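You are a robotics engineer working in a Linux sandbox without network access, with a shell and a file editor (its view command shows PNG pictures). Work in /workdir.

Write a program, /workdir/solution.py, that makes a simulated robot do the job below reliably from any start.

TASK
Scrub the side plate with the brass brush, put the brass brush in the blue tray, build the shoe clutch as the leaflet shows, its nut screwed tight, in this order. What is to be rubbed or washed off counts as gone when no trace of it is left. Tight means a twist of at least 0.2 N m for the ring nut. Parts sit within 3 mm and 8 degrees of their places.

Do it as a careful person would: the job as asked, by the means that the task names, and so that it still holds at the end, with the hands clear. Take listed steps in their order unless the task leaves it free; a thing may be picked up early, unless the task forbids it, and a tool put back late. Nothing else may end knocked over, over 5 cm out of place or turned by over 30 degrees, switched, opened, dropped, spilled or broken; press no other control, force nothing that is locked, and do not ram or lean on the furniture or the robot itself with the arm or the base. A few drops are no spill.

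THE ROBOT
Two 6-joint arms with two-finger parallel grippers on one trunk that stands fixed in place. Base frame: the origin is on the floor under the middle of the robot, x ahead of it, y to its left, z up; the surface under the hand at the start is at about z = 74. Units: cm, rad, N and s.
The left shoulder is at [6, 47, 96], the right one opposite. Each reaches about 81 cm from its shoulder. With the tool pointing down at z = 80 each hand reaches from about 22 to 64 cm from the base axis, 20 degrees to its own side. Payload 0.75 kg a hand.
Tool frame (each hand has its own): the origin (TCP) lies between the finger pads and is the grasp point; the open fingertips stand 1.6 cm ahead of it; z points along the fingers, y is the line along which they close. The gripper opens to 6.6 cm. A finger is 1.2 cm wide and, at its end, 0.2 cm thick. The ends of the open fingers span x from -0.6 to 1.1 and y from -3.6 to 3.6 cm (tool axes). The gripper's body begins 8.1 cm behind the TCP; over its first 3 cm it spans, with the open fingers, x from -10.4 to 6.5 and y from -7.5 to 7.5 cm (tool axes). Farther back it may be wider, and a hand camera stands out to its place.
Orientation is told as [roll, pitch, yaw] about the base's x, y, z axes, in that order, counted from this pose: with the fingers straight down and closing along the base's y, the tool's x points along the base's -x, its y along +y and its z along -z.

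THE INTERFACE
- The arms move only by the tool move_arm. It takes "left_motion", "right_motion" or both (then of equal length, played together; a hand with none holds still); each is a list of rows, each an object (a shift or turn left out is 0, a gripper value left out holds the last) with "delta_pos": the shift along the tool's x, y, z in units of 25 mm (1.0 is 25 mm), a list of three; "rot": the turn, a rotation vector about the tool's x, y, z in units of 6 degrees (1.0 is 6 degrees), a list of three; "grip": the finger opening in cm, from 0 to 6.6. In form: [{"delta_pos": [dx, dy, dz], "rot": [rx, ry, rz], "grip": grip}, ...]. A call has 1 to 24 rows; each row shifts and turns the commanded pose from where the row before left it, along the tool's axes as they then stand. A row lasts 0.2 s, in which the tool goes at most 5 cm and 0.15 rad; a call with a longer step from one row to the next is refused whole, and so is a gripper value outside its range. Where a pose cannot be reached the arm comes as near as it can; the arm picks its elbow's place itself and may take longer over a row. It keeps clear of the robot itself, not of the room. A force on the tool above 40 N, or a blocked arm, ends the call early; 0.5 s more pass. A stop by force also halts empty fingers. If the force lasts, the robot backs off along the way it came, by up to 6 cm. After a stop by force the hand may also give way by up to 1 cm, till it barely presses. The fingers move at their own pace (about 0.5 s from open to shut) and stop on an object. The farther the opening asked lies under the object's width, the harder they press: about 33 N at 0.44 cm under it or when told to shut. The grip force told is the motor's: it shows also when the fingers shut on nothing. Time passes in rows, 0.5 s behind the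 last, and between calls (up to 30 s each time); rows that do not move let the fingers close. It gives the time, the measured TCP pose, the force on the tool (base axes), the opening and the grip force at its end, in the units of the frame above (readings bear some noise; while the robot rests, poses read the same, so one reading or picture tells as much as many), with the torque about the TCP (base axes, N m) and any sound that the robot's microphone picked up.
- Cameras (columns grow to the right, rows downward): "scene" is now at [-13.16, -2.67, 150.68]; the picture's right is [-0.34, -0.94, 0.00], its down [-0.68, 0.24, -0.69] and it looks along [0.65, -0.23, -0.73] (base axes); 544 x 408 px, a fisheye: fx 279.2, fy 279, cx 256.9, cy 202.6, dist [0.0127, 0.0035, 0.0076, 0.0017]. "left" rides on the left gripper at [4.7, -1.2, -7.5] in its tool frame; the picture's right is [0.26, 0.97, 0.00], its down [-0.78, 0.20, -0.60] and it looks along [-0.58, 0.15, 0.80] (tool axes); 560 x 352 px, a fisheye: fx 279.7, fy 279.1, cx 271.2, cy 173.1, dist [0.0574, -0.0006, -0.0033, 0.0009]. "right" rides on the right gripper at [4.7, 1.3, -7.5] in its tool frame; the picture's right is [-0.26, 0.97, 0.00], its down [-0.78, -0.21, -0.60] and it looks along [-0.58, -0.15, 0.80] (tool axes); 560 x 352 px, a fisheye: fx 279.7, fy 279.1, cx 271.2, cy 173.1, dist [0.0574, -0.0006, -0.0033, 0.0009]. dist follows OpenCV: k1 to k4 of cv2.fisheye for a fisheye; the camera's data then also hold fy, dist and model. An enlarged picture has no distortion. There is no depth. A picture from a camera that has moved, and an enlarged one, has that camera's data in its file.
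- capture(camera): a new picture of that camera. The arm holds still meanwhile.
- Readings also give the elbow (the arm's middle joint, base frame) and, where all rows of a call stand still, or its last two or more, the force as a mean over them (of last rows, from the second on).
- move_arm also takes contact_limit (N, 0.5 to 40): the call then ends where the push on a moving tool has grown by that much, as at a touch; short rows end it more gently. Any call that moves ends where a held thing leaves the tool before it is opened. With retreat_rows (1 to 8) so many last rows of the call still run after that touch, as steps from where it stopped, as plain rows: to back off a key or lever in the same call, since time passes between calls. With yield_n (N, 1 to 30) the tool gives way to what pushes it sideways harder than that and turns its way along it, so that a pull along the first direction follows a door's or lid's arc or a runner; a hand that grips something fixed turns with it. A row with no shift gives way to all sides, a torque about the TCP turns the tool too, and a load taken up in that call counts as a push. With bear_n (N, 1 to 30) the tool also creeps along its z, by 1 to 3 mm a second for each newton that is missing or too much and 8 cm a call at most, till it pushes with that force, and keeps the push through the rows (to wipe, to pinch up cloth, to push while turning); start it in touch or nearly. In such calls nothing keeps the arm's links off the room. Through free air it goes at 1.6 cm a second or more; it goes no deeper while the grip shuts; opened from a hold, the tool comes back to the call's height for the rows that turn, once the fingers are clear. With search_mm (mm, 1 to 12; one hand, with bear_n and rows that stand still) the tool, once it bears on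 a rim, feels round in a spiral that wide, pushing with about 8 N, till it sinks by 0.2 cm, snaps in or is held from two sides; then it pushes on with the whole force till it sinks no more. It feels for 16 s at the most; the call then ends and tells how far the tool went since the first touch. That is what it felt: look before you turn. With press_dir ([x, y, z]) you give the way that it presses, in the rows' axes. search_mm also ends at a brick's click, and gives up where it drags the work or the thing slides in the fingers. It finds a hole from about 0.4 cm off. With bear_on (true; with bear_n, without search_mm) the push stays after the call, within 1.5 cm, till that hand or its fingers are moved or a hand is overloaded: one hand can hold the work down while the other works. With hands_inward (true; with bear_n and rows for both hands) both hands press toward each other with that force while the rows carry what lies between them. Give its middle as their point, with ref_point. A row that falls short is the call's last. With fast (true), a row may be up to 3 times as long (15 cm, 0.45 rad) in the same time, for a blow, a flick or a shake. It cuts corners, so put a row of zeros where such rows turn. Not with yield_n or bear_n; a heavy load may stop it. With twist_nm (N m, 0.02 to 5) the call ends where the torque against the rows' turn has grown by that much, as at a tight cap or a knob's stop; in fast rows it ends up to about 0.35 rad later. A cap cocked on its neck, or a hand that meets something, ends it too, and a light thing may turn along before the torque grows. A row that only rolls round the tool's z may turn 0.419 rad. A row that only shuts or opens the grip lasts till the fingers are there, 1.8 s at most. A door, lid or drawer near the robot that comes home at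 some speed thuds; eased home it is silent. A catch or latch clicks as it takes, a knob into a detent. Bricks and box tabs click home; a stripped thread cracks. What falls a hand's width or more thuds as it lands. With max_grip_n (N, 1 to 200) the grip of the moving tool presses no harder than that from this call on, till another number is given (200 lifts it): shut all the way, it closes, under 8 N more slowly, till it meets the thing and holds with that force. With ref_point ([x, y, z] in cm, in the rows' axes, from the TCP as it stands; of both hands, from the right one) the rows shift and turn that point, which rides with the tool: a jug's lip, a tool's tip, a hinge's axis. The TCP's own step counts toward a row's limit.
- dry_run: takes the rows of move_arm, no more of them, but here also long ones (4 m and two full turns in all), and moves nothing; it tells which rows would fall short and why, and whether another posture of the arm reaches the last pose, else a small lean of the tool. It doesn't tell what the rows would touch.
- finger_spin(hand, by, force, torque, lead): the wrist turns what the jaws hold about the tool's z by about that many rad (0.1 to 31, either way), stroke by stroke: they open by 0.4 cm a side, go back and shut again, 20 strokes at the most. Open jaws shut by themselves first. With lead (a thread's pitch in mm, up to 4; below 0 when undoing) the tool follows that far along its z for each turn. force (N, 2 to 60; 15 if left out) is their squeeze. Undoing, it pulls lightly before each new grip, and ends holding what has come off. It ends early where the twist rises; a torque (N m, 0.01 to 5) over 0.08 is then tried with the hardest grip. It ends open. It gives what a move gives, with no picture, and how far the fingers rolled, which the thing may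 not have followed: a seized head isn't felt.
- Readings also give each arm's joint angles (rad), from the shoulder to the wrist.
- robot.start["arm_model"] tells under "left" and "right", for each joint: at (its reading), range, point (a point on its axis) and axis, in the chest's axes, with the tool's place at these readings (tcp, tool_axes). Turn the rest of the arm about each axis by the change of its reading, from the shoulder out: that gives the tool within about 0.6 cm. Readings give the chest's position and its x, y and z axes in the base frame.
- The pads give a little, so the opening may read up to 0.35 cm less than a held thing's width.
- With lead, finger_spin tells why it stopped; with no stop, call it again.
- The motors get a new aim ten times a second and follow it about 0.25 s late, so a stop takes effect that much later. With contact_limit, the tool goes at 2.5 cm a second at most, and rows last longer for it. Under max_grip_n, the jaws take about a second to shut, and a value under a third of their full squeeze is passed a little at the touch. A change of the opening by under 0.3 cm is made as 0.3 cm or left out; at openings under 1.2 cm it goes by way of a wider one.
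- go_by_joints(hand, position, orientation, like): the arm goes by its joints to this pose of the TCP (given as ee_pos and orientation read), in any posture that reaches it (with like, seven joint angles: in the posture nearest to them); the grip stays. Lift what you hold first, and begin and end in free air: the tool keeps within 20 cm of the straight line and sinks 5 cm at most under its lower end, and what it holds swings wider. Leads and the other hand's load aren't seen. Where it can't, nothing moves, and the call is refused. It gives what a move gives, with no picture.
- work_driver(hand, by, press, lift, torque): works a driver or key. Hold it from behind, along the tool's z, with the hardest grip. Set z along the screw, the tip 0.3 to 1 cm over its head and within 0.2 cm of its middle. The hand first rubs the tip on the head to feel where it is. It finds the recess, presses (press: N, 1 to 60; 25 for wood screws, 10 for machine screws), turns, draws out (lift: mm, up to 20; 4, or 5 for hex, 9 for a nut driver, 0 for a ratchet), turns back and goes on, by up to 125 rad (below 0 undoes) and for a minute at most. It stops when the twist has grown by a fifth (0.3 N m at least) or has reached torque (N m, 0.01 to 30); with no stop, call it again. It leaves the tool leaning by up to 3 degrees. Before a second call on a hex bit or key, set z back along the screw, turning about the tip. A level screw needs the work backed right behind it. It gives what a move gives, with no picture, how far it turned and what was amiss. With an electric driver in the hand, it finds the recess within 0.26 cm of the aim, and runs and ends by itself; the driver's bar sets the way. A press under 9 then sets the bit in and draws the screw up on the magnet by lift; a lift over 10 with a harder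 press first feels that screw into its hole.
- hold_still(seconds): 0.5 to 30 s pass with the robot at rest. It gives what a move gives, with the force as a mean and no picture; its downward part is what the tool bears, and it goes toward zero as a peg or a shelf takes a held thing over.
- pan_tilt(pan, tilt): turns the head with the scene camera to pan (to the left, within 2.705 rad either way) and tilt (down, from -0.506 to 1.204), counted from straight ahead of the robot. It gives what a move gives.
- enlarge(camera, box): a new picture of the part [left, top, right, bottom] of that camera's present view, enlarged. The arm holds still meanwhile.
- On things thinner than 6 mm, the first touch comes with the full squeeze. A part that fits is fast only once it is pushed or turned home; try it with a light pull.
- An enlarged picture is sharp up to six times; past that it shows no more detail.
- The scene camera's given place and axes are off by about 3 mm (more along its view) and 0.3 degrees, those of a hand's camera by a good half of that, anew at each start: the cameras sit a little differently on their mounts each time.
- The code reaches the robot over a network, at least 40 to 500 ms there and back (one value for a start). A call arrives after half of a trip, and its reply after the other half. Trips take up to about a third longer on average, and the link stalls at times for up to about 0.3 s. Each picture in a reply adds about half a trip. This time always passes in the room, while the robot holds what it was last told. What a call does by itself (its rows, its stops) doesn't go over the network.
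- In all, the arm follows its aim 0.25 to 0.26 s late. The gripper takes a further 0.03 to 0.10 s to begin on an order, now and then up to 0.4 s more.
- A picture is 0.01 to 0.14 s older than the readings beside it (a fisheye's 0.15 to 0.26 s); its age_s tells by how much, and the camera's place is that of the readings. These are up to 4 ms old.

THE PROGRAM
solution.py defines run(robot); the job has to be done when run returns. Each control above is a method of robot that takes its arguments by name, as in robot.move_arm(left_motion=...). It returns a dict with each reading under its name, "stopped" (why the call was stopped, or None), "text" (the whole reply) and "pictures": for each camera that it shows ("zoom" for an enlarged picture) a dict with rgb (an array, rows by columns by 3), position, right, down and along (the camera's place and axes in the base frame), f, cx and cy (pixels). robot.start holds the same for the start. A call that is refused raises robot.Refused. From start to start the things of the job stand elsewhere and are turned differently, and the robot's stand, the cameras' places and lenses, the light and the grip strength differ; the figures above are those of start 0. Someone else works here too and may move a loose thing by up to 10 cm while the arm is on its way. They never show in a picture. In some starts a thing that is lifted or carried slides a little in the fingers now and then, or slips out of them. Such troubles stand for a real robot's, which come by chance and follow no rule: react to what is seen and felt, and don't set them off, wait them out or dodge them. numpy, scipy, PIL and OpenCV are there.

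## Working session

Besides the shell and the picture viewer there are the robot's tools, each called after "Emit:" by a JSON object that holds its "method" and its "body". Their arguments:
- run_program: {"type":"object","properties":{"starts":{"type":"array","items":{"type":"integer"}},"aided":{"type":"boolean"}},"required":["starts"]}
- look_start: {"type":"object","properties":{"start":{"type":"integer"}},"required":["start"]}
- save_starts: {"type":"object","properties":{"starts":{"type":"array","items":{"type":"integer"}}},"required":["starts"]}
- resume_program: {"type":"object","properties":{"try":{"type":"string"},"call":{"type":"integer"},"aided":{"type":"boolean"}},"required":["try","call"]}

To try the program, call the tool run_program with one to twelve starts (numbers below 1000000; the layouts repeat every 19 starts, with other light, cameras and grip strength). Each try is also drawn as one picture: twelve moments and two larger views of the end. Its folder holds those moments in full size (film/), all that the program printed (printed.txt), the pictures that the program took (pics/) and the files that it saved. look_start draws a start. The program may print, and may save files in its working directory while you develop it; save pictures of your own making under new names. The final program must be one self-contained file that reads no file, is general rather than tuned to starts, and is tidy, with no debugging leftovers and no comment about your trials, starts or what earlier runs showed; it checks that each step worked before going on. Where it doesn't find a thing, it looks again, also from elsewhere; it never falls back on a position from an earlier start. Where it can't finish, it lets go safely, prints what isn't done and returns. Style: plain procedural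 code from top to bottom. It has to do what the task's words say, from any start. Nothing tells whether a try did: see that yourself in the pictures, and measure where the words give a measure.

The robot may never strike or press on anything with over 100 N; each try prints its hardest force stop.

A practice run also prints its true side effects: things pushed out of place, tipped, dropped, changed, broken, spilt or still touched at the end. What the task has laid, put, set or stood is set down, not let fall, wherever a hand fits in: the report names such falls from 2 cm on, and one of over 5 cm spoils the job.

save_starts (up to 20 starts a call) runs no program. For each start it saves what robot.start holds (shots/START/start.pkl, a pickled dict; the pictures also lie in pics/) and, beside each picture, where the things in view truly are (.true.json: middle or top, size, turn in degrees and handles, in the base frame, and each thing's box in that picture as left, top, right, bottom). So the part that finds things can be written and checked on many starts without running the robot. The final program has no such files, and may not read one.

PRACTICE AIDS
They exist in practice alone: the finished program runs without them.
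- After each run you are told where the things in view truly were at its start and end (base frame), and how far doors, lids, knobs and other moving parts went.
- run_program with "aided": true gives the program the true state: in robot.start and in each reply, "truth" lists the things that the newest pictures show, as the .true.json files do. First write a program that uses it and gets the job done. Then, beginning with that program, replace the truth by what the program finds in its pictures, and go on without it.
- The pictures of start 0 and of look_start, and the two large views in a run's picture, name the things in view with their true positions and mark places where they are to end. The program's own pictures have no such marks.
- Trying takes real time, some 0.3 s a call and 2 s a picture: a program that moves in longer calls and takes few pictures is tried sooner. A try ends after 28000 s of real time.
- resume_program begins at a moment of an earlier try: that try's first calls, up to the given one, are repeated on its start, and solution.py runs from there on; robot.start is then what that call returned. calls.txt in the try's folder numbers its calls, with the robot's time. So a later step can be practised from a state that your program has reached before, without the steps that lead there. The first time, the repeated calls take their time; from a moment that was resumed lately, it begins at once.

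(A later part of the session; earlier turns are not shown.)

```bash
cd /workdir && cat src/c_vision.py src/d_arm.py
```

```text
# ---------------------------------------------------------------- fitting shapes to pictures

def camera_pose(picture):
    axes = np.c_[picture["right"], picture["down"], picture["along"]]
    return frame(picture["position"], Rotation.from_matrix(axes).as_matrix())


def seen_from(picture, pose):
    """The same picture with its camera put at another pose."""
    return dict(picture, position=pose[:3, 3], right=pose[:3, 0], down=pose[:3, 1], along=pose[:3, 2])


def project(picture, points):
    d = np.asarray(points, float) - picture["position"]
    x, y, z = d @ picture["right"], d @ picture["down"], d @ picture["along"]
    if picture.get("model") == "fisheye":
        r = np.maximum(np.hypot(x, y), 1e-9)
        t = np.arctan2(r, z)
        scale = t * np.polyval(np.r_[picture["dist"][::-1], 1], t * t) / r
    else:
        scale = 1 / np.maximum(z, 0.5)
    return np.stack([picture["cx"] + picture["f"] * x * scale,
                     picture["cy"] + picture.get("fy", picture["f"]) * y * scale], -1)


def on_plane(picture, pixels, z):
    """The points at height z that pixels of an enlarged picture show."""
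    across = (np.asarray(pixels) - [picture["cx"], picture["cy"]]) / picture["f"]
    rays = across @ np.array([picture["right"], picture["down"]]) + picture["along"]
    return picture["position"] + rays * (z - picture["position"][2]) / rays[..., 2:]


def sample(image, pixels):
    pixels = pixels.astype(np.float32)
    return cv2.remap(image, pixels[..., 0], pixels[..., 1], cv2.INTER_LINEAR, borderMode=cv2.BORDER_REPLICATE)


def smooth(picture, sigma=1.0):
    key = ("smooth", sigma)
    if key not in picture:
        picture[key] = cv2.GaussianBlur(16 * np.sqrt(picture["rgb"].astype(np.float32) + 4), (0, 0), sigma)
    return picture[key]


def edge_maps(picture, blur):
    """For eight directions, how clearly an edge runs near each pixel (0 to 1)."""
    key = ("edges", blur)
    if key not in picture:
        image = smooth(picture, 1.2)
        gx, gy = cv2.Sobel(image, -1, 1, 0) / 8, cv2.Sobel(image, -1, 0, 1) / 8
        xx, xy, yy = (gx * gx).sum(2), (gx * gy).sum(2), (gy * gy).sum(2)
        maps = []
        for a in np.arange(8, dtype=np.float32) * np.float32(np.pi / 8):
            c, s = np.cos(a), np.sin(a)
            across = np.maximum(c * c * xx + 2 * c * s * xy + s * s * yy, 0)
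            g = np.maximum(np.sqrt(across) - 1.5 * np.sqrt(np.maximum(xx + yy - across, 0)) - 0.4, 0)
            maps.append(cv2.GaussianBlur(g / (g + 2.5), (0, 0), blur))
        picture[key] = np.array(maps)
    return picture[key]


RAY_STEPS = np.r_[0.06, 0.11, 0.18, np.arange(0.28, 2, 0.15), np.arange(2.1, 11, 0.3)]


def in_sight(picture, points, things):
    """Which points the camera sees, past the things (shape, pose) and the picture's own mask."""
    pixels = project(picture, points)
    height, width = picture["rgb"].shape[:2]
    seen = (pixels > 3).all(1) & (pixels < [width - 4, height - 4]).all(1)
    if "mask" in picture:
        seen[seen] = picture["mask"][pixels[seen, 1].astype(int), pixels[seen, 0].astype(int)] == 0
    for thing, pose in things:
        own, eye = apply(inverse(pose), points[seen]), apply(inverse(pose), picture["position"])
        rays = (eye - own) / norm(eye - own, axis=1)[:, None]
        path = (own[:, None] + RAY_STEPS[:, None] * rays[:, None]).astype(np.float32)
        seen[seen] = clearance(thing, path).min(1) > -0.015
    return seen


def visible_edges(picture, thing, pose, others=()):
    eye = apply(inverse(pose), picture["position"])
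    edges = [thing["edges"]]
    for x, y, _, radius, _, _, bottom, top in thing["rods"]:
        facing = np.degrees(np.arctan2(eye[1] - y, eye[0] - x))
        spread = np.degrees(np.arccos(min(1, radius / np.hypot(eye[0] - x, eye[1] - y))))
        for foot in (polar(radius, facing + side * spread) + [x, y, 0] for side in (-1, 1)):
            edges.append(line(foot + bottom * UP, foot + top * UP))
    edges = np.vstack(edges)
    return edges[in_sight(picture, apply(pose, edges[:, :3]), [(thing, pose), *others])]


def edge_pixels(picture, edges, pose):
    """Where edge points fall in the picture, and the directions across them."""
    pixels = project(picture, apply(pose, edges[:, :3]))
    along = project(picture, apply(pose, edges[:, :3] + 0.01 * edges[:, 3:])) - pixels
    return pixels, along[:, ::-1] * [-1, 1] / np.maximum(norm(along, axis=1), 1e-9)[:, None]


def best_shift(picture, thing, pose, edges, reach, stride):
    """Slide a pose across the view by up to reach pixels to where its edges match best."""
    maps = edge_maps(picture, max(1.0, 0.8 * stride))
    pixels, across = edge_pixels(picture, edges, pose)
    bins = np.round(np.arctan2(across[:, 1], across[:, 0]) * 8 / np.pi).astype(int) % 8
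    steps = np.arange(-(reach // stride), reach // stride + 1).astype(int) * stride
    u = np.clip(np.round(pixels[:, :1]).astype(int) + steps, 0, maps.shape[2] - 1)
    v = np.clip(np.round(pixels[:, 1:]).astype(int) + steps, 0, maps.shape[1] - 1)
    votes = maps[bins[:, None, None], v[:, :, None], u[:, None, :]].mean(0)
    row, column = np.unravel_index(votes.argmax(), votes.shape)
    depth = (apply(pose, thing["middle"]) - picture["position"]) @ picture["along"]
    shift = (steps[column] * picture["right"] + steps[row] * picture["down"]) * depth / picture["f"]
    return votes.max(), shifted(pose, shift)


def nearest_edges(picture, pixels, across, reach):
    """For each point, how far across its edge the picture's edge lies, and how clear that is."""
    offsets = np.arange(-reach - 1, reach + 1.01, 0.5)
    path = pixels[:, None] + offsets[:, None] * across[:, None]
    along = across[:, None, ::-1] * [-1, 1]
    profile = sum(sample(smooth(picture), path + k * along) for k in (-2, 0, 2)) / 3
    slope = norm(profile[:, 2:] - profile[:, :-2], axis=2)
    before, here, after, offsets = slope[:, :-2], slope[:, 1:-1], slope[:, 2:], offsets[2:-2]
    merit = here / (here + 5) * ((here >= after) & (here > before)) * np.exp(-(offsets / reach) ** 2)
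    at = (np.arange(len(pixels)), merit.argmax(1))
    bend = np.minimum(before[at] - 2 * here[at] + after[at], -1e-6)
    offset = offsets[at[1]] + 0.25 * np.clip((before[at] - after[at]) / bend, -1, 1)
    return offset, here[at] ** 2 / (here[at] ** 2 + 9) * (merit[at] > 0)


def refine(picture, thing, pose, others=(), reaches=(8, 6, 4, 3, 2, 2), slack=(1.0, 0.1), edges=None):
    """Pull a pose onto the picture's edges; slack is how far (cm, rad) it is expected to be off.

    Gives the pose and the share of the visible edge points that lie on an edge of the picture."""
    prior, stiffness = pose, np.repeat(1 / np.array(slack, float), 6 // len(slack)) ** 2
    for step, reach in enumerate(reaches):
        if edges is None or step == len(reaches) // 2:
            edges = visible_edges(picture, thing, pose, others)
        if len(edges) < 20:
            return prior, 0.0
        pixels, across = edge_pixels(picture, edges, pose)
        offset, clear = nearest_edges(picture, pixels, across, reach)
        points, middle = apply(pose, edges[:, :3]), apply(pose, thing["middle"])
        pull = np.stack([((project(picture, points + 0.001 * axis) - pixels) * across).sum(1) / 0.001
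                         for axis in np.eye(3)], 1)
        jacobian = np.c_[pull, np.cross(points - middle, pull)]
        drift = np.r_[middle - apply(prior, thing["middle"]), turn_vector(pose @ inverse(prior))]
        change = np.zeros(6)
        for width in reach * np.array([0.7, 0.4, 0.3, 0.25, 0.25]):
            weight = 0.3 * clear / (1 + ((offset - jacobian @ change) / width) ** 2) ** 2
            change = np.linalg.solve(jacobian.T @ (weight[:, None] * jacobian) + np.diag(stiffness),
                                     jacobian.T @ (weight * offset) - stiffness * drift)
        pose = shifted(turned_about(pose, middle, change[3:]), change[:3])
    return pose, float(np.mean(clear * np.exp(-((offset - jacobian @ change) / 1.2) ** 2)))


def fit(picture, thing, guesses, reach, others=(), slack=(1.0, 0.1), keep=3):
    """The best fit of a shape near any of the guessed poses, up to reach cm across the view."""
    scale = picture["f"] / norm(apply(guesses[0], thing["middle"]) - picture["position"])
    stride = int(np.clip(reach * scale / 12, 2, 5))
    rough = []
    for guess in guesses:
        edges = visible_edges(picture, dict(thing, edges=thing["edges"][::2]), guess, others)
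        if len(edges) >= 20:
            rough.append(best_shift(picture, thing, guess, edges, reach * scale, stride))
    rough.sort(key=lambda found: -found[0])
    fine = [refine(picture, thing, pose, others, (3 * stride, 2 * stride, 6, 4, 3, 2, 2), slack)
            for _, pose in rough[:keep]]
    return max(fine, key=lambda found: found[1], default=(guesses[0], 0.0))


# ---------------------------------------------------------------- the arms
# An arm has three poses: the one sent, the one read, and the true one. Friction keeps each joint's
# reading within a band around what was sent; the hand camera tells how the true pose lies from it.

SHOULDERS = {"left": np.array([6.0, 47.0, 96.0]), "right": np.array([6.0, -47.0, 96.0])}
UPPER_ARM, FOREARM, WRIST_TO_TCP = 30.594, 30.0, 20.0
JOINT_LOW = np.array([-2.5, -1.0, 0.45, -2.3, 0.25, -3.02])
JOINT_HIGH = np.array([2.5, 1.41, 2.7, 2.3, 2.17, 3.02])
FRICTION_BAND = np.array([5.5, 30, 16, 8, 12, 8]) / 1000
RUN_UP = np.array([8, 14, 10, 18, 14, 18]) / 1000
TRUNK_FRONT = 12.0  # the wrists stay ahead of this
OPEN = 6.6
arms = {}
world = {}  # name -> (shape, pose) of everything on the bench or in a hand
built = {}  # name -> (shape, pose in the holder's frame) of the parts that are fitted


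def other(hand):
    return HANDS[hand == "left"]


def hand_with(name):
    return next((hand for hand in HANDS if arms[hand]["holds"] == name), None)


def joints_for(hand, poses):
    """The six joint angles for a pose or a stack of poses; the elbow is straight beyond reach."""
    wrist = poses[..., :3, 3] - WRIST_TO_TCP * poses[..., :3, 2] - SHOULDERS[hand]
    x, y, z = np.moveaxis(wrist, -1, 0)
    waist = np.arctan2(y, x)
    elbow = np.arccos(np.clip((x * x + y * y + z * z - UPPER_ARM ** 2 - FOREARM ** 2) / (2 * UPPER_ARM * FOREARM), -1, 1))
    shoulder = np.arctan2(np.hypot(x, y), z) - np.arctan2(FOREARM * np.sin(elbow), UPPER_ARM + FOREARM * np.cos(elbow))
    slope = shoulder + elbow
    along = np.stack([np.sin(slope) * np.cos(waist), np.sin(slope) * np.sin(waist), np.cos(slope)], -1)
    side = np.stack([-np.sin(waist), np.cos(waist), 0 * waist], -1)
    m = np.stack([np.cross(side, along), side, along], -2) @ poses[..., :3, :3]
    return np.stack([waist, shoulder, elbow, np.arctan2(m[..., 1, 2], m[..., 0, 2]),
                     np.arccos(np.clip(m[..., 2, 2], -1, 1)), np.arctan2(m[..., 2, 1], -m[..., 2, 0])], -1)


def pose_for(hand, joints):
    waist, shoulder, elbow, roll, pitch, spin = joints
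    upper = rot_z(waist) @ rot_y(shoulder)
    lower = upper @ rot_y(elbow)
    axes = lower @ rot_z(roll) @ rot_y(pitch) @ rot_z(spin)
    return frame(SHOULDERS[hand] + UPPER_ARM * upper[:, 2] + FOREARM * lower[:, 2] + WRIST_TO_TCP * axes[:, 2], axes)


def as_read(hand, poses):
    """What the arm reads when its tool truly is at these poses."""
    read = np.array(poses)
    read[..., :3, :3] = arms[hand]["twist"].T @ read[..., :3, :3]
    read[..., :3, 3] -= arms[hand]["offset"]
    return read


def as_true(hand, read):
    return frame(read[:3, 3] + arms[hand]["offset"], arms[hand]["twist"] @ read[:3, :3])


def tool_pose(hand):
    return as_true(hand, arms[hand]["read"])


def hand_as_thing(hand):
    return hand_shape(arms[hand]["width"]), tool_pose(hand)


def carry_along(hand):
    name = arms[hand]["holds"]
    if name:
        world[name] = (world[name][0], tool_pose(hand) @ arms[hand]["in_hand"])


def correct_hand(hand, true_pose):
    read = arms[hand]["read"]
    twist = Rotation.from_matrix(true_pose[:3, :3] @ read[:3, :3].T).as_matrix()
    arms[hand].update(offset=true_pose[:3, 3] - read[:3, 3], twist=twist)
    carry_along(hand)


def joint_room(hand, poses, bend=0.0):
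    """How far (rad) the tightest joint is from its limit at these true poses; below zero beyond it.

    bend is how much more than its least the elbow is to stay bent."""
    joints = joints_for(hand, as_read(hand, poses))
    room = np.minimum(joints - JOINT_LOW - [0, 0, bend, 0, 0, 0], JOINT_HIGH - joints) * [1, 2.5, 0.5, 1, 1, 1]
    return np.minimum(room.min(-1), (backed_off(poses, WRIST_TO_TCP)[..., 0, 3] - TRUNK_FRONT) / 16)


def take_readings(reply):
    for hand, arm in arms.items():
        axes = Rotation.from_euler("xyz", reply[hand + "_orientation"]).as_matrix() @ TOOL_DOWN
        arm.update(read=frame(reply[hand + "_ee_pos"], axes), width=reply[hand + "_grip_width"])
    return reply


def wake_arms(robot):
    for hand in HANDS:
        arms[hand] = dict(twist=np.eye(3), offset=np.zeros(3), holds=None, tried=[], stop="", calibration=0.5,
                          band=FRICTION_BAND, way=np.ones(6), lag=-FRICTION_BAND / 3)
    take_readings(robot.start)
    for hand, arm in arms.items():
        picture = robot.start["pictures"].get(hand) or robot.capture(camera=hand)["pictures"][hand]
        arm.update(sent=arm["read"], lens=picture, mount=inverse(arm["read"]) @ camera_pose(picture))
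        calibrate_camera(hand, picture)


def calibrate_camera(hand, picture):
    """Place a hand's camera on its mount by the fingers that it shows."""
    arm = arms[hand]
    pose, quality = refine(picture, finger_shape(arm["width"]), arm["read"], (), (8, 6, 5, 4, 3, 2, 2), (0.3, 0.0003))
    if quality > arm["calibration"]:
        arm.update(mount=inverse(pose) @ camera_pose(picture), calibration=quality)


def between(start, end, share):
    step = turn_vector(inverse(start) @ end)
    return frame(start[:3, 3] + share * (end[:3, 3] - start[:3, 3]), start[:3, :3] @ turn(share * step))


def rows_between(start, end, stride=4.5, swing=0.14):
    step = inverse(start) @ end
    return int(max(1, np.ceil(norm(step[:3, 3]) / stride), np.ceil(norm(turn_vector(step)) / swing)))


def send(robot, hand, waypoints, **options):
    """Play waypoints (pose, opening or None) as rows. Gives whether all of them were played."""
    arm, rows = arms[hand], []
    last, pace = arm["sent"], 0.35 if arm["holds"] == "drum" else 1.0
    for pose, opening in waypoints:
        count, start = rows_between(last, pose, 4.9 * pace, 0.148 * pace), last
        for k in range(1, count + 1):
            here = between(start, pose, k / count)
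            step, last = inverse(last) @ here, here
            row = dict(delta_pos=(step[:3, 3] / 2.5).tolist(), rot=(turn_vector(step) / rad(6)).tolist())
            rows.append((row if opening is None else dict(row, grip=float(np.clip(opening, 0, OPEN))), here))
    for part in np.array_split(np.arange(len(rows)), -(-len(rows) // 24)):
        reply = take_readings(robot.move_arm(**{hand + "_motion": [rows[k][0] for k in part]}, **options))
        carry_along(hand)
        arm["stop"] = reply["stopped"] or ("out of reach" if "out of reach" in reply["text"] else "")
        if arm["stop"]:
            arm["sent"] = arm["read"]
            return False
        arm["sent"] = rows[part[-1]][1]
    return True


def follow(robot, hand, path, opening=None, **options):
    """Lead the tool through true poses, sending each joint ahead by its friction. Gives whether it got there."""
    arm, waypoints = arms[hand], []
    last = joints_for(hand, arm["read"])
    lag = last - joints_for(hand, arm["sent"])
    for joints in joints_for(hand, as_read(hand, np.array(path))):
        moves = np.abs(joints - last) > 0.0004
        way = np.where(moves, np.sign(joints - last), arm["way"])
        arm.update(lag=arm["lag"] - (way != arm["way"]) * way * arm["band"], way=way)
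        new_lag = np.where(moves, arm["lag"], lag)
        if not waypoints and np.abs(new_lag - lag).max() > 0.008:
            waypoints.append((pose_for(hand, last - new_lag), opening))
        lag, last = new_lag, np.where(moves, joints, last)
        waypoints.append((pose_for(hand, last - lag), opening))
    return send(robot, hand, waypoints, **options)


def has_lost_load(hand):
    return bool(arms[hand]["holds"]) and arms[hand]["width"] < 0.6


def check_load(hand):
    if has_lost_load(hand):
        raise Failed(f"the {arms[hand]['holds']} has slipped out of the {hand} hand")


def move(robot, hand, path, opening=None):
    """Follow a path through free air, and learn the friction from where the joints come to rest."""
    arm = arms[hand]
    way, lag, start = arm["way"], arm["lag"], joints_for(hand, arm["read"])
    got_there = follow(robot, hand, path, opening)
    check_load(hand)
    if not got_there:
        raise Failed(f"the {hand} arm did not get through: {arm['stop']}")
    end = joints_for(hand, arm["read"])
    arm["lag"] = end - joints_for(hand, arm["sent"])
    turned_back = (way != arm["way"]) & (np.abs(end - start) > 0.001) & (np.abs(end - start).max() < 0.15)
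    seen = np.clip(np.abs(arm["lag"] - lag), 0.6 * FRICTION_BAND, 1.5 * FRICTION_BAND)
    arm["band"] = np.where(turned_back, 0.6 * arm["band"] + 0.4 * seen, arm["band"])


def settle(robot, hand, tool, onward=-UP):
    """Come to a pose with each joint turning the way it will go on, so that friction and play repeat."""
    here, further = joints_for(hand, as_read(hand, np.array([tool, shifted(tool, onward)])))
    way = np.where(np.abs(further - here) > 0.003, np.sign(further - here), arms[hand]["way"])
    start = as_true(hand, pose_for(hand, here - way * RUN_UP - 0.3 * (further - here)))
    move(robot, hand, straight(tool_pose(hand), start) + [between(start, tool, share) for share in (0, 0.5, 0.85, 1)])


def set_grip(robot, hand, opening):
    send(robot, hand, [(arms[hand]["sent"], opening)])


def straight(start, end, stride=1.5):
    """Poses along a straight line, slowing toward its end."""
    count = rows_between(start, end, stride, 0.08)
    return [between(start, end, 1 - (1 - k / count) ** 1.3) for k in range(1, count + 1)]


def by_joints(hand, start, end):
    """Poses along the even turning of all joints, easing out at the end."""
    first, last = joints_for(hand, as_read(hand, np.array([start, end])))
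    shares = np.linspace(0, 1, 40)
    poses = [pose_for(hand, first + share * (last - first)) for share in shares]
    steps = [inverse(a) @ b for a, b in zip(poses, poses[1:])]
    rows = np.r_[0, np.cumsum([max(norm(s[:3, 3]) / 4.2, norm(turn_vector(s)) / 0.135, 1e-4) for s in steps])]
    marks = np.linspace(0, rows[-1], int(rows[-1]) + 2)
    marks = np.r_[marks[1:-1], 0.25 * marks[-2] + 0.75 * marks[-1], marks[-1]]
    return [as_true(hand, pose_for(hand, first + share * (last - first))) for share in np.interp(marks, rows, shares)]


def zoom(robot, camera, lens, point, radius):
    """An enlarged picture of what lies within radius of a point; lens is the camera's whole view."""
    height, width = lens["rgb"].shape[:2]
    half = np.clip(radius * lens["f"] / norm(point - lens["position"]), 45, height / 2)
    u, v = np.clip(project(lens, point), half, [width - half, height - half])
    box = [int(u - half), int(v - half), int(u + half), int(v + half)]
    return seen_from(robot.enlarge(camera=camera, box=box)["pictures"]["zoom"], camera_pose(lens))


def tool_axes(heading, pitch, flipped=False):
    """Fingers down, then swung out along heading by pitch; the camera faces back unless flipped."""
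    return rot_z(heading) @ rot_y(-pitch) @ TOOL_DOWN @ rot_z(np.pi * flipped)


def bearing(hand, point):
    return np.arctan2(point[1] - SHOULDERS[hand][1], point[0] - SHOULDERS[hand][0])


def park_pose(hand):
    point = np.array([28.0, 44.0 if hand == "left" else -44.0, 98.0])
    return frame(point, tool_axes(bearing(hand, point), 0))
```

```bash
cd /workdir && cat src/e_survey.py
```

```text
# ---------------------------------------------------------------- surveying the bench
# A view is a camera that stands still: a function that enlarges a place, and the pictures taken so far.

SHOES = ("shoe 1", "shoe 2", "shoe 3")
LOOSE = {"brush": BRUSH, **dict.fromkeys(SHOES, SHOE), "plate": PLATE, "drum": DRUM, "nut": NUT}
UPRIGHT, OVERTURNED = np.eye(3), rot_x(np.pi)
WAYS_TO_LIE = {
    "shoe": [UPRIGHT, OVERTURNED, rot_x(np.pi / 2) @ rot_z(rad(52)), rot_x(-np.pi / 2) @ rot_z(rad(52))],
    "nut": [UPRIGHT, rot_x(np.pi / 2)],
    "drum": [UPRIGHT, OVERTURNED],
    "plate": [UPRIGHT],
    "brush": [UPRIGHT, rot_x(np.pi / 2), rot_x(-np.pi / 2), OVERTURNED],
}
PLATE_SEAT, DRUM_SEAT, THREAD_TOP = DISC_TOP + SHOE_HEIGHT, 3.4, 9.2
NUT_SEAT = DRUM_SEAT + DRUM_HEIGHT
head = {}
last_seen = {}


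def pose_of(name):
    return world[name][1]


def middle_of(name):
    return apply(pose_of(name), world[name][0]["middle"])


def missing(names):
    return [name for name in names if name not in world and name not in built]


def things_near(point, radius, but=()):
    return [(thing, pose) for name, (thing, pose) in world.items()
            if name not in but and norm(apply(pose, thing["middle"]) - point) < radius + thing["radius"]]


def gap_to(things, points):
    gaps = [clearance(thing, apply(inverse(pose), points)) for thing, pose in things]
    return np.min(gaps, 0) if gaps else np.full(points.shape[:-1], np.inf)


def posed_at(thing, point, axes):
    return frame(point - axes @ thing["middle"], axes)


def on_holder(z, degrees=0.0):
    return pose_of("holder") @ frame(z * UP, rot_z(rad(degrees)))


def seats_for(name):
    """Where a part may go now; nowhere before its turn."""
    if name in SHOES:
        taken = [yaw_of(seat) for _, seat in built.values()]
        return [on_holder(DISC_TOP, a) for a in (0, 120, 240) if all(abs(wrap(rad(a) - b)) > 1 for b in taken)]
    turn_and_height = {"plate": (3, PLATE_SEAT), "drum": (4, DRUM_SEAT), "nut": (5, THREAD_TOP)}.get(name)
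    return [on_holder(turn_and_height[1])] if turn_and_height and turn_and_height[0] == len(built) else []


def assembly_shape():
    """The holder with the parts that are built onto it, as one shape."""
    edges, rings, rods = [HOLDER["edges"]], HOLDER["rings"][:2], list(HOLDER["rods"])
    for part, seat in built.values():
        angle, z = np.degrees(yaw_of(seat)), seat[2, 3]
        edges.append(np.c_[apply(seat, part["edges"][:, :3]), part["edges"][:, 3:] @ seat[:3, :3].T])
        (rods if part["rods"] else rings).extend(tuple(np.add(ring, (0, 0, 0, 0, angle, angle, z, z))) for ring in part["rings"])
    return shape("holder", edges, HOLDER["middle"], HOLDER["radius"], rings, HOLDER["boxes"], rods)


def count_as_built(name, seat):
    world.pop(name, None)
    built[name] = (LOOSE[name], inverse(pose_of("holder")) @ seat)
    world["holder"] = (assembly_shape(), pose_of("holder"))


def count_as_loose(name):
    part, seat = built.pop(name)
    world.update({"holder": (assembly_shape(), pose_of("holder")), name: (part, pose_of("holder") @ seat)})


def brought_to_rest(thing, pose, direction, supports):
    """Slide a pose along a direction to where it touches the supports, if possible on all sides of its middle."""
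    slides, skin = np.arange(-5, 5, 0.05), apply(pose, thing["skin"])
    gaps, gaps_below = (gap_to(supports, skin + slides[:, None, None] * direction - down * UP) for down in (0, 0.1))
    spread = (skin - apply(pose, thing["middle"])) @ np.array([polar(1, a) for a in range(0, 360, 30)]).T
    borne = (gaps < 0.35) & (gaps_below < gaps - 0.05)
    topples = np.where(borne[..., None], spread, -9).max(1).min(1) < -0.5
    return shifted(pose, slides[np.argmin(np.abs(gaps.min(1)) + 0.45 * topples + 0.03 * np.abs(slides))] * direction)


def tints(picture):
    """How much redder and how much bluer than green each pixel is."""
    logs = np.log(cv2.GaussianBlur(picture["rgb"].astype(np.float32), (0, 0), 0.7) + 6)
    return logs[..., 0] - logs[..., 1], logs[..., 2] - logs[..., 1]


def colour_masks(picture):
    red, blue = tints(picture)
    wood = (np.abs(red - 0.18) < 0.12) & (np.abs(blue + 0.28) < 0.11)
    bright = picture["rgb"][..., 0] > 100
    if wood.sum() > 1000:
        red, blue = red - np.median(red[wood]) + 0.18, blue - np.median(blue[wood]) - 0.28
        bright = picture["rgb"][..., 0] > 0.8 * np.median(picture["rgb"][wood, 0])
    grey = (red > -0.07) & (red < 0.12) & (np.abs(blue - 0.07) < 0.115)
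    return dict(wood=wood, green=(red < -0.08) & (blue < 0), red=(red > 0.5) & (blue > -0.25), grey=grey,
                blue=(red < -0.35) & (blue > 0.45), orange=(red > 0.45) & (blue < -0.25) & bright,
                plate=grey | ((red > -0.07) & (red < 0.25) & (np.abs(blue + 0.02) < 0.15)))


def bench_mask(picture, back=19.5):
    """The pixels that show the board and the table around it, so far back, without the basket."""
    pixels = np.dstack(np.meshgrid(*map(np.arange, picture["rgb"].shape[1::-1])))
    x, y, _ = np.moveaxis(apply(inverse(pose_of("board")), on_plane(picture, pixels, BOARD_Z + 1)), -1, 0)
    return (x > -25) & (x < back) & (y > -48) & (y < 44) & ((y < 27.5) | (x < 0)) & (picture.get("mask", 0) == 0)


def patches(picture, mask, z, least):
    """The patches of a mask that cover at least so many cm2 at height z, largest first: (area, points, core)."""
    mask = cv2.morphologyEx(mask.astype(np.uint8), cv2.MORPH_OPEN, np.ones((3, 3)))
    (count, labels), depth, found = cv2.connectedComponents(mask), cv2.distanceTransform(mask, cv2.DIST_L2, 5), []
    for label in range(1, count):
        pixels = np.argwhere(labels == label)[:, ::-1]
        corners = on_plane(picture, pixels.mean(0) + [[0, 0], [1, 0], [0, 1]], z)
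        area = len(pixels) * norm(np.cross(corners[1] - corners[0], corners[2] - corners[0]))
        if area >= least:
            points = on_plane(picture, pixels, z)
            found.append((area, points, points[depth[labels == label].argmax()]))
    return sorted(found, key=lambda patch: -patch[0])


def main_patch(picture, mask, z, least):
    """The points of the largest patch and of those near it, or None."""
    found = [points for _, points, _ in patches(picture, mask, z, least)]
    return np.vstack([points for points in found if norm(points.mean(0) - found[0].mean(0)) < 14]) if found else None


def outline_of(points):
    """The middle of the least rectangle around points, and the direction of its long side."""
    (x, y), (length, width), degrees = cv2.minAreaRect(points[:, :2].astype(np.float32))
    return np.array([x, y, points[0, 2]]), rad(degrees + 90 * (width > length))


def paint_out(mask, picture, thing, pose):
    hull = cv2.convexHull(np.round(project(picture, apply(pose, thing["skin"]))).astype(np.int32))
    painted = cv2.fillConvexPoly(np.zeros(mask.shape, np.uint8), hull, 1)
    return mask & (cv2.dilate(painted, np.ones((5, 5))) == 0)


def is_plausible(picture, thing, pose):
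    """Whether a fit lies on the bench, is no shoe that is known, and holds more in its outline than bare bench."""
    masks, middle = colour_masks(picture), apply(pose, thing["middle"])
    bare, outline = masks["wood"] | masks["green"], ~paint_out(np.ones_like(masks["wood"]), picture, thing, pose)
    return bare[outline].mean() < 0.7 and gap_to(things_near(middle, 0) if thing is SHOE else [world["surroundings"]], middle) > 0.2


def head_view(robot):
    return (lambda point, radius: zoom(robot, "scene", head["lens"], point, radius)), []


def close_up(view, point, radius):
    """An enlarged picture of a place; an earlier one of this view serves if it shows it."""
    enlarge, pictures = view
    for picture in pictures:
        pixel, margin = project(picture, point), radius * picture["f"] / norm(point - picture["position"])
        if (pixel > margin).all() and (pixel < np.array(picture["rgb"].shape[1::-1]) - margin).all():
            return picture
    pictures.append(enlarge(point, radius))
    return pictures[-1]


def fit_standing(picture, thing, point, yaws, z):
    guesses = [frame([point[0], point[1], z], rot_z(yaw)) for yaw in yaws]
    pose, quality = fit(picture, thing, guesses, 2.5, (), (1, 1, 1, 0.01, 0.01, 0.15))
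    middle = on_plane(picture, project(picture, apply(pose, thing["middle"])), z + thing["middle"][2])
    return posed_at(thing, middle, rot_z(yaw_of(pose))), quality


def lying_poses(thing, point):
    """Groups of poses in which a loose thing may lie at a point, the likeliest first."""
    tips = [turn(polar(rad(24 if thing is not PLATE else 11), azimuth)) for azimuth in range(0, 360, 60)]
    ways = WAYS_TO_LIE[thing["name"]]
    for some_ways, some_tips in itertools.product((ways[:1], ways[1:]), ([UPRIGHT], tips)):
        yield [posed_at(thing, point, tip @ rot_z(rad(yaw)) @ way) for way in some_ways for tip in some_tips
               for yaw in range(0, 120 if thing is PLATE else 360, 360 if thing["period"] == 0 and abs(way[2, 2]) > 0.5 else 15)]


def brush_poses(picture, points):
    """Poses that put the ends of the brush on the ends of its patch."""
    centre, yaw = outline_of(points)
    reach = (points - centre) @ polar(1, np.degrees(yaw))
    ends = project(picture, [points[reach < reach.min() + 0.6].mean(0), points[reach > reach.max() - 0.6].mean(0)])
    poses = []
    for rise, (tail, tip) in itertools.product(np.arange(-3.2, 3.3, 0.8), (ends, ends[::-1])):
        tail, tip = on_plane(picture, tail, centre[2] - rise), on_plane(picture, tip, centre[2] + rise)
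        axes = rot_z(np.arctan2(*(tip - tail)[1::-1])) @ rot_y(-np.arcsin(unit(tip - tail)[2]))
        misfit = abs(norm(tip - tail) - 16.6) + 0.1 * abs(rise)
        poses += [(misfit, frame((tail + tip) / 2 - 1.7 * (axes @ way)[:, 2], axes @ way)) for way in WAYS_TO_LIE["brush"]]
    return [[pose for _, pose in sorted(poses, key=lambda found: found[0])[:40]]]


def fit_lying(picture, thing, groups, reach, keep):
    """Fit a loose thing from groups of guesses till one fits well, and let it rest on what is under it."""
    best, near = (None, 0.0), []
    for guesses in groups:
        if guesses and best[1] < 0.72:
            near = things_near(apply(guesses[0], thing["middle"]), thing["radius"] + 3, but=["surroundings", "board"])
            best = max(best, fit(picture, thing, guesses, reach, near, (1.0, 0.3), keep), key=lambda found: found[1])
    if best[0] is None:
        return best
    sight = unit(apply(best[0], thing["middle"]) - picture["position"])
    supports = [(dict(support, rings=[ring for ring in support["rings"] if ring[3] > 1]), pose) for support, pose in near]
    pose = brought_to_rest(thing, best[0], sight, supports + [world["board"]])
    return refine(picture, thing, pose, near, (4, 3, 2, 2), (0.15, 0.3))


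def find_fixtures(view, overview):
    """Find the board, the holder and the tray."""
    masks = colour_masks(overview)
    if "board" not in world:
        grid = np.dstack(np.meshgrid(np.arange(10, 90, 0.5), np.arange(-50, 60, 0.5), [BOARD_Z], indexing="ij"))
        wood = sample(masks["wood"] - np.float32(2) * masks["green"], project(overview, grid))
        cover = cv2.boxFilter(wood, -1, (104, 64), borderType=cv2.BORDER_CONSTANT)
        pose, quality = fit_standing(overview, BOARD, grid[cover > cover.max() - 0.003].mean(0), [0], BOARD_Z)
        if quality < 0.4:
            raise Failed("the board is not clear to see")
        world.update(board=(BOARD, pose), surroundings=(SURROUNDINGS, pose))
    for name, thing, colour in (("holder", assembly_shape(), "red"), ("tray", TRAY, "blue")):
        points = main_patch(overview, masks[colour] & bench_mask(overview), BOARD_Z + 1.3, 12)
        if points is None:
            raise Failed(f"the {name} is not in sight")
        point, yaw = outline_of(points)
        yaws = [yaw] if thing is TRAY else yaw + np.pi / 2 * np.arange(4)
        if name in world:
            yaws = [min(yaws, key=lambda a: abs(wrap(a - yaw_of(pose_of(name)))))]
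        picture = close_up(view, point + 2 * UP, 11)
        pose, quality = fit_standing(picture, thing, point, yaws, BOARD_Z)
        if name in world:
            again = fit_standing(picture, thing, pose_of(name)[:3, 3], [yaw_of(pose_of(name))], BOARD_Z)
            pose, quality = max(again, (pose, quality), key=lambda found: found[1])
        if quality < 0.3:
            raise Failed(f"the {name} is not clear to see")
        world[name] = (thing, pose)


def spun(thing, pose):
    """A pose; for the plate, whose turn only its small holes show, all its turns."""
    return [pose @ frame(axes=rot_z(rad(yaw))) for yaw in (range(-60, 60, 15) if thing is PLATE else [0])]


def find_on_holder(view, name):
    """Look for a part in its seat, where it counts as built, or stuck on its way there."""
    thing, picture = LOOSE[name], close_up(view, middle_of("holder"), 9)
    rises = np.arange(-1.2 if thing is NUT else 0, 1.3 if thing is NUT else 5, 0.05)
    for seat in seats_for(name):
        guesses = [raised_by(pose, rise) for rise in rises[::6] for pose in spun(thing, seat)]
        pose, quality = fit(picture, thing, guesses, 0.3, [world["holder"]], (0.3, 0.05), 5)
        track = project(picture, apply(seat, thing["middle"]) + rises[:, None] * UP)
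        off = norm(track - project(picture, apply(pose, thing["middle"])), axis=1) * norm(seat[:3, 3] - picture["position"]) / picture["f"]
        rise = rises[off.argmin()]
        if quality > 0.55 and off.min() < 0.25:
            if rise < (0.45 if thing is NUT else 0.25) and norm(turn_vector(inverse(seat) @ pose)) < rad(8):
                count_as_built(name, raised_by(seat, min(rise, 0)))
            else:
                world[name] = (thing, posed_at(thing, apply(seat, thing["middle"]) + rise * UP, pose[:3, :3]))
            return


def find_again(view, name):
    """Look for a thing where it was last known to be."""
    thing, pose = LOOSE[name], last_seen[name]
    if norm((pose - pose_of("holder"))[:2, 3]) < 6:
        find_on_holder(view, name)
    if missing([name]):
        pose, quality = fit_lying(close_up(view, apply(pose, thing["middle"]), thing["radius"] + 2), thing, [spun(thing, pose)], 1.0, 3)
        if quality > 0.62:
            world[name] = (thing, pose)


def find_at(view, names, seeds):
    """Look for things of one shape at these points."""
    thing, fits = LOOSE[names[0]], []
    for seed in seeds:
        if sum(quality > 0.72 for _, quality in fits) < len(names):
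            picture = close_up(view, seed, thing["radius"] + 2)
            pose, quality = fit_lying(picture, thing, lying_poses(thing, seed), 2.0, 5)
            if quality > 0.55 and is_plausible(picture, thing, pose):
                same = [k for k, (found, _) in enumerate(fits) if norm(apply(pose - found, thing["middle"])) < 1.5]
                fits.append(max([(pose, quality)] + [fits.pop(k) for k in same[::-1]], key=lambda found: found[1]))
    for name, (pose, _) in zip(names, sorted(fits, key=lambda found: -found[1])):
        world[name] = (thing, pose)


def find_by_patches(view, overview, mask, names, area):
    """Look for things of one shape, each covering about that area, in the patches of a mask."""
    for thing, pose in things_near(O, np.inf, but=["board", "surroundings", "tray"]):
        mask = paint_out(mask, overview, thing, pose)
    found, seeds = patches(overview, mask, BOARD_Z + LOOSE[names[0]]["middle"][2] - 0.2, 0.3 * area), []
    for size, points, core in sorted(found, key=lambda patch: abs(np.log(patch[0] / area)))[:6]:
        count, criteria = int(np.clip(round(size / area), 1, 5)), (cv2.TERM_CRITERIA_MAX_ITER, 10, 0)
        centres = cv2.kmeans(points.astype(np.float32), count, None, criteria, 2, cv2.KMEANS_PP_CENTERS)[2].astype(float)
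        seeds += list(centres) + [core] * bool(norm(centres - core, axis=1).min() > 1.5)
    find_at(view, names, seeds)


def find_loose(view, overview):
    """Look for all the things that are missing."""
    for name in missing(last_seen):
        find_again(view, name)
    if missing(["plate"]):
        stand = apply(pose_of("board"), PLATE_STAND)
        pose, quality = fit_standing(close_up(view, stand, 7), PLATE, stand, rad(np.arange(0, 120, 15)), stand[2])
        if quality > 0.45 and norm(pose[:3, 3] - stand) < 0.8:
            world["plate"] = (PLATE, pose)
    masks = colour_masks(overview)
    points = main_patch(overview, masks["orange"] & bench_mask(overview), BOARD_Z + 1.6, 2)
    if missing(["brush"]) and points is not None:
        pose, quality = fit_lying(close_up(view, outline_of(points)[0], 11), BRUSH, brush_poses(overview, points), 0.6, 16)
        if quality > 0.4:
            world["brush"] = (BRUSH, pose)
    kinds = ((["drum"], "grey", 105), (["plate"], "plate", 60), (SHOES, "grey", 16), (["nut"], "grey", 7))
    for back, (names, colour, area) in itertools.product((16, 20), kinds):
        if missing(names):
            find_by_patches(view, overview, masks[colour] & bench_mask(overview, back), missing(names), area)


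def survey(robot):
    """See from the head where everything is that is not held or built in. The arms must be parked."""
    for name in LOOSE:
        if name in world and not hand_with(name):
            last_seen[name] = world.pop(name)[1]
    view = head_view(robot)
    overview = view[0](np.array([44.0, 0.0, BOARD_Z]), 42)
    find_fixtures(view, overview)
    find_loose(view, overview)
```

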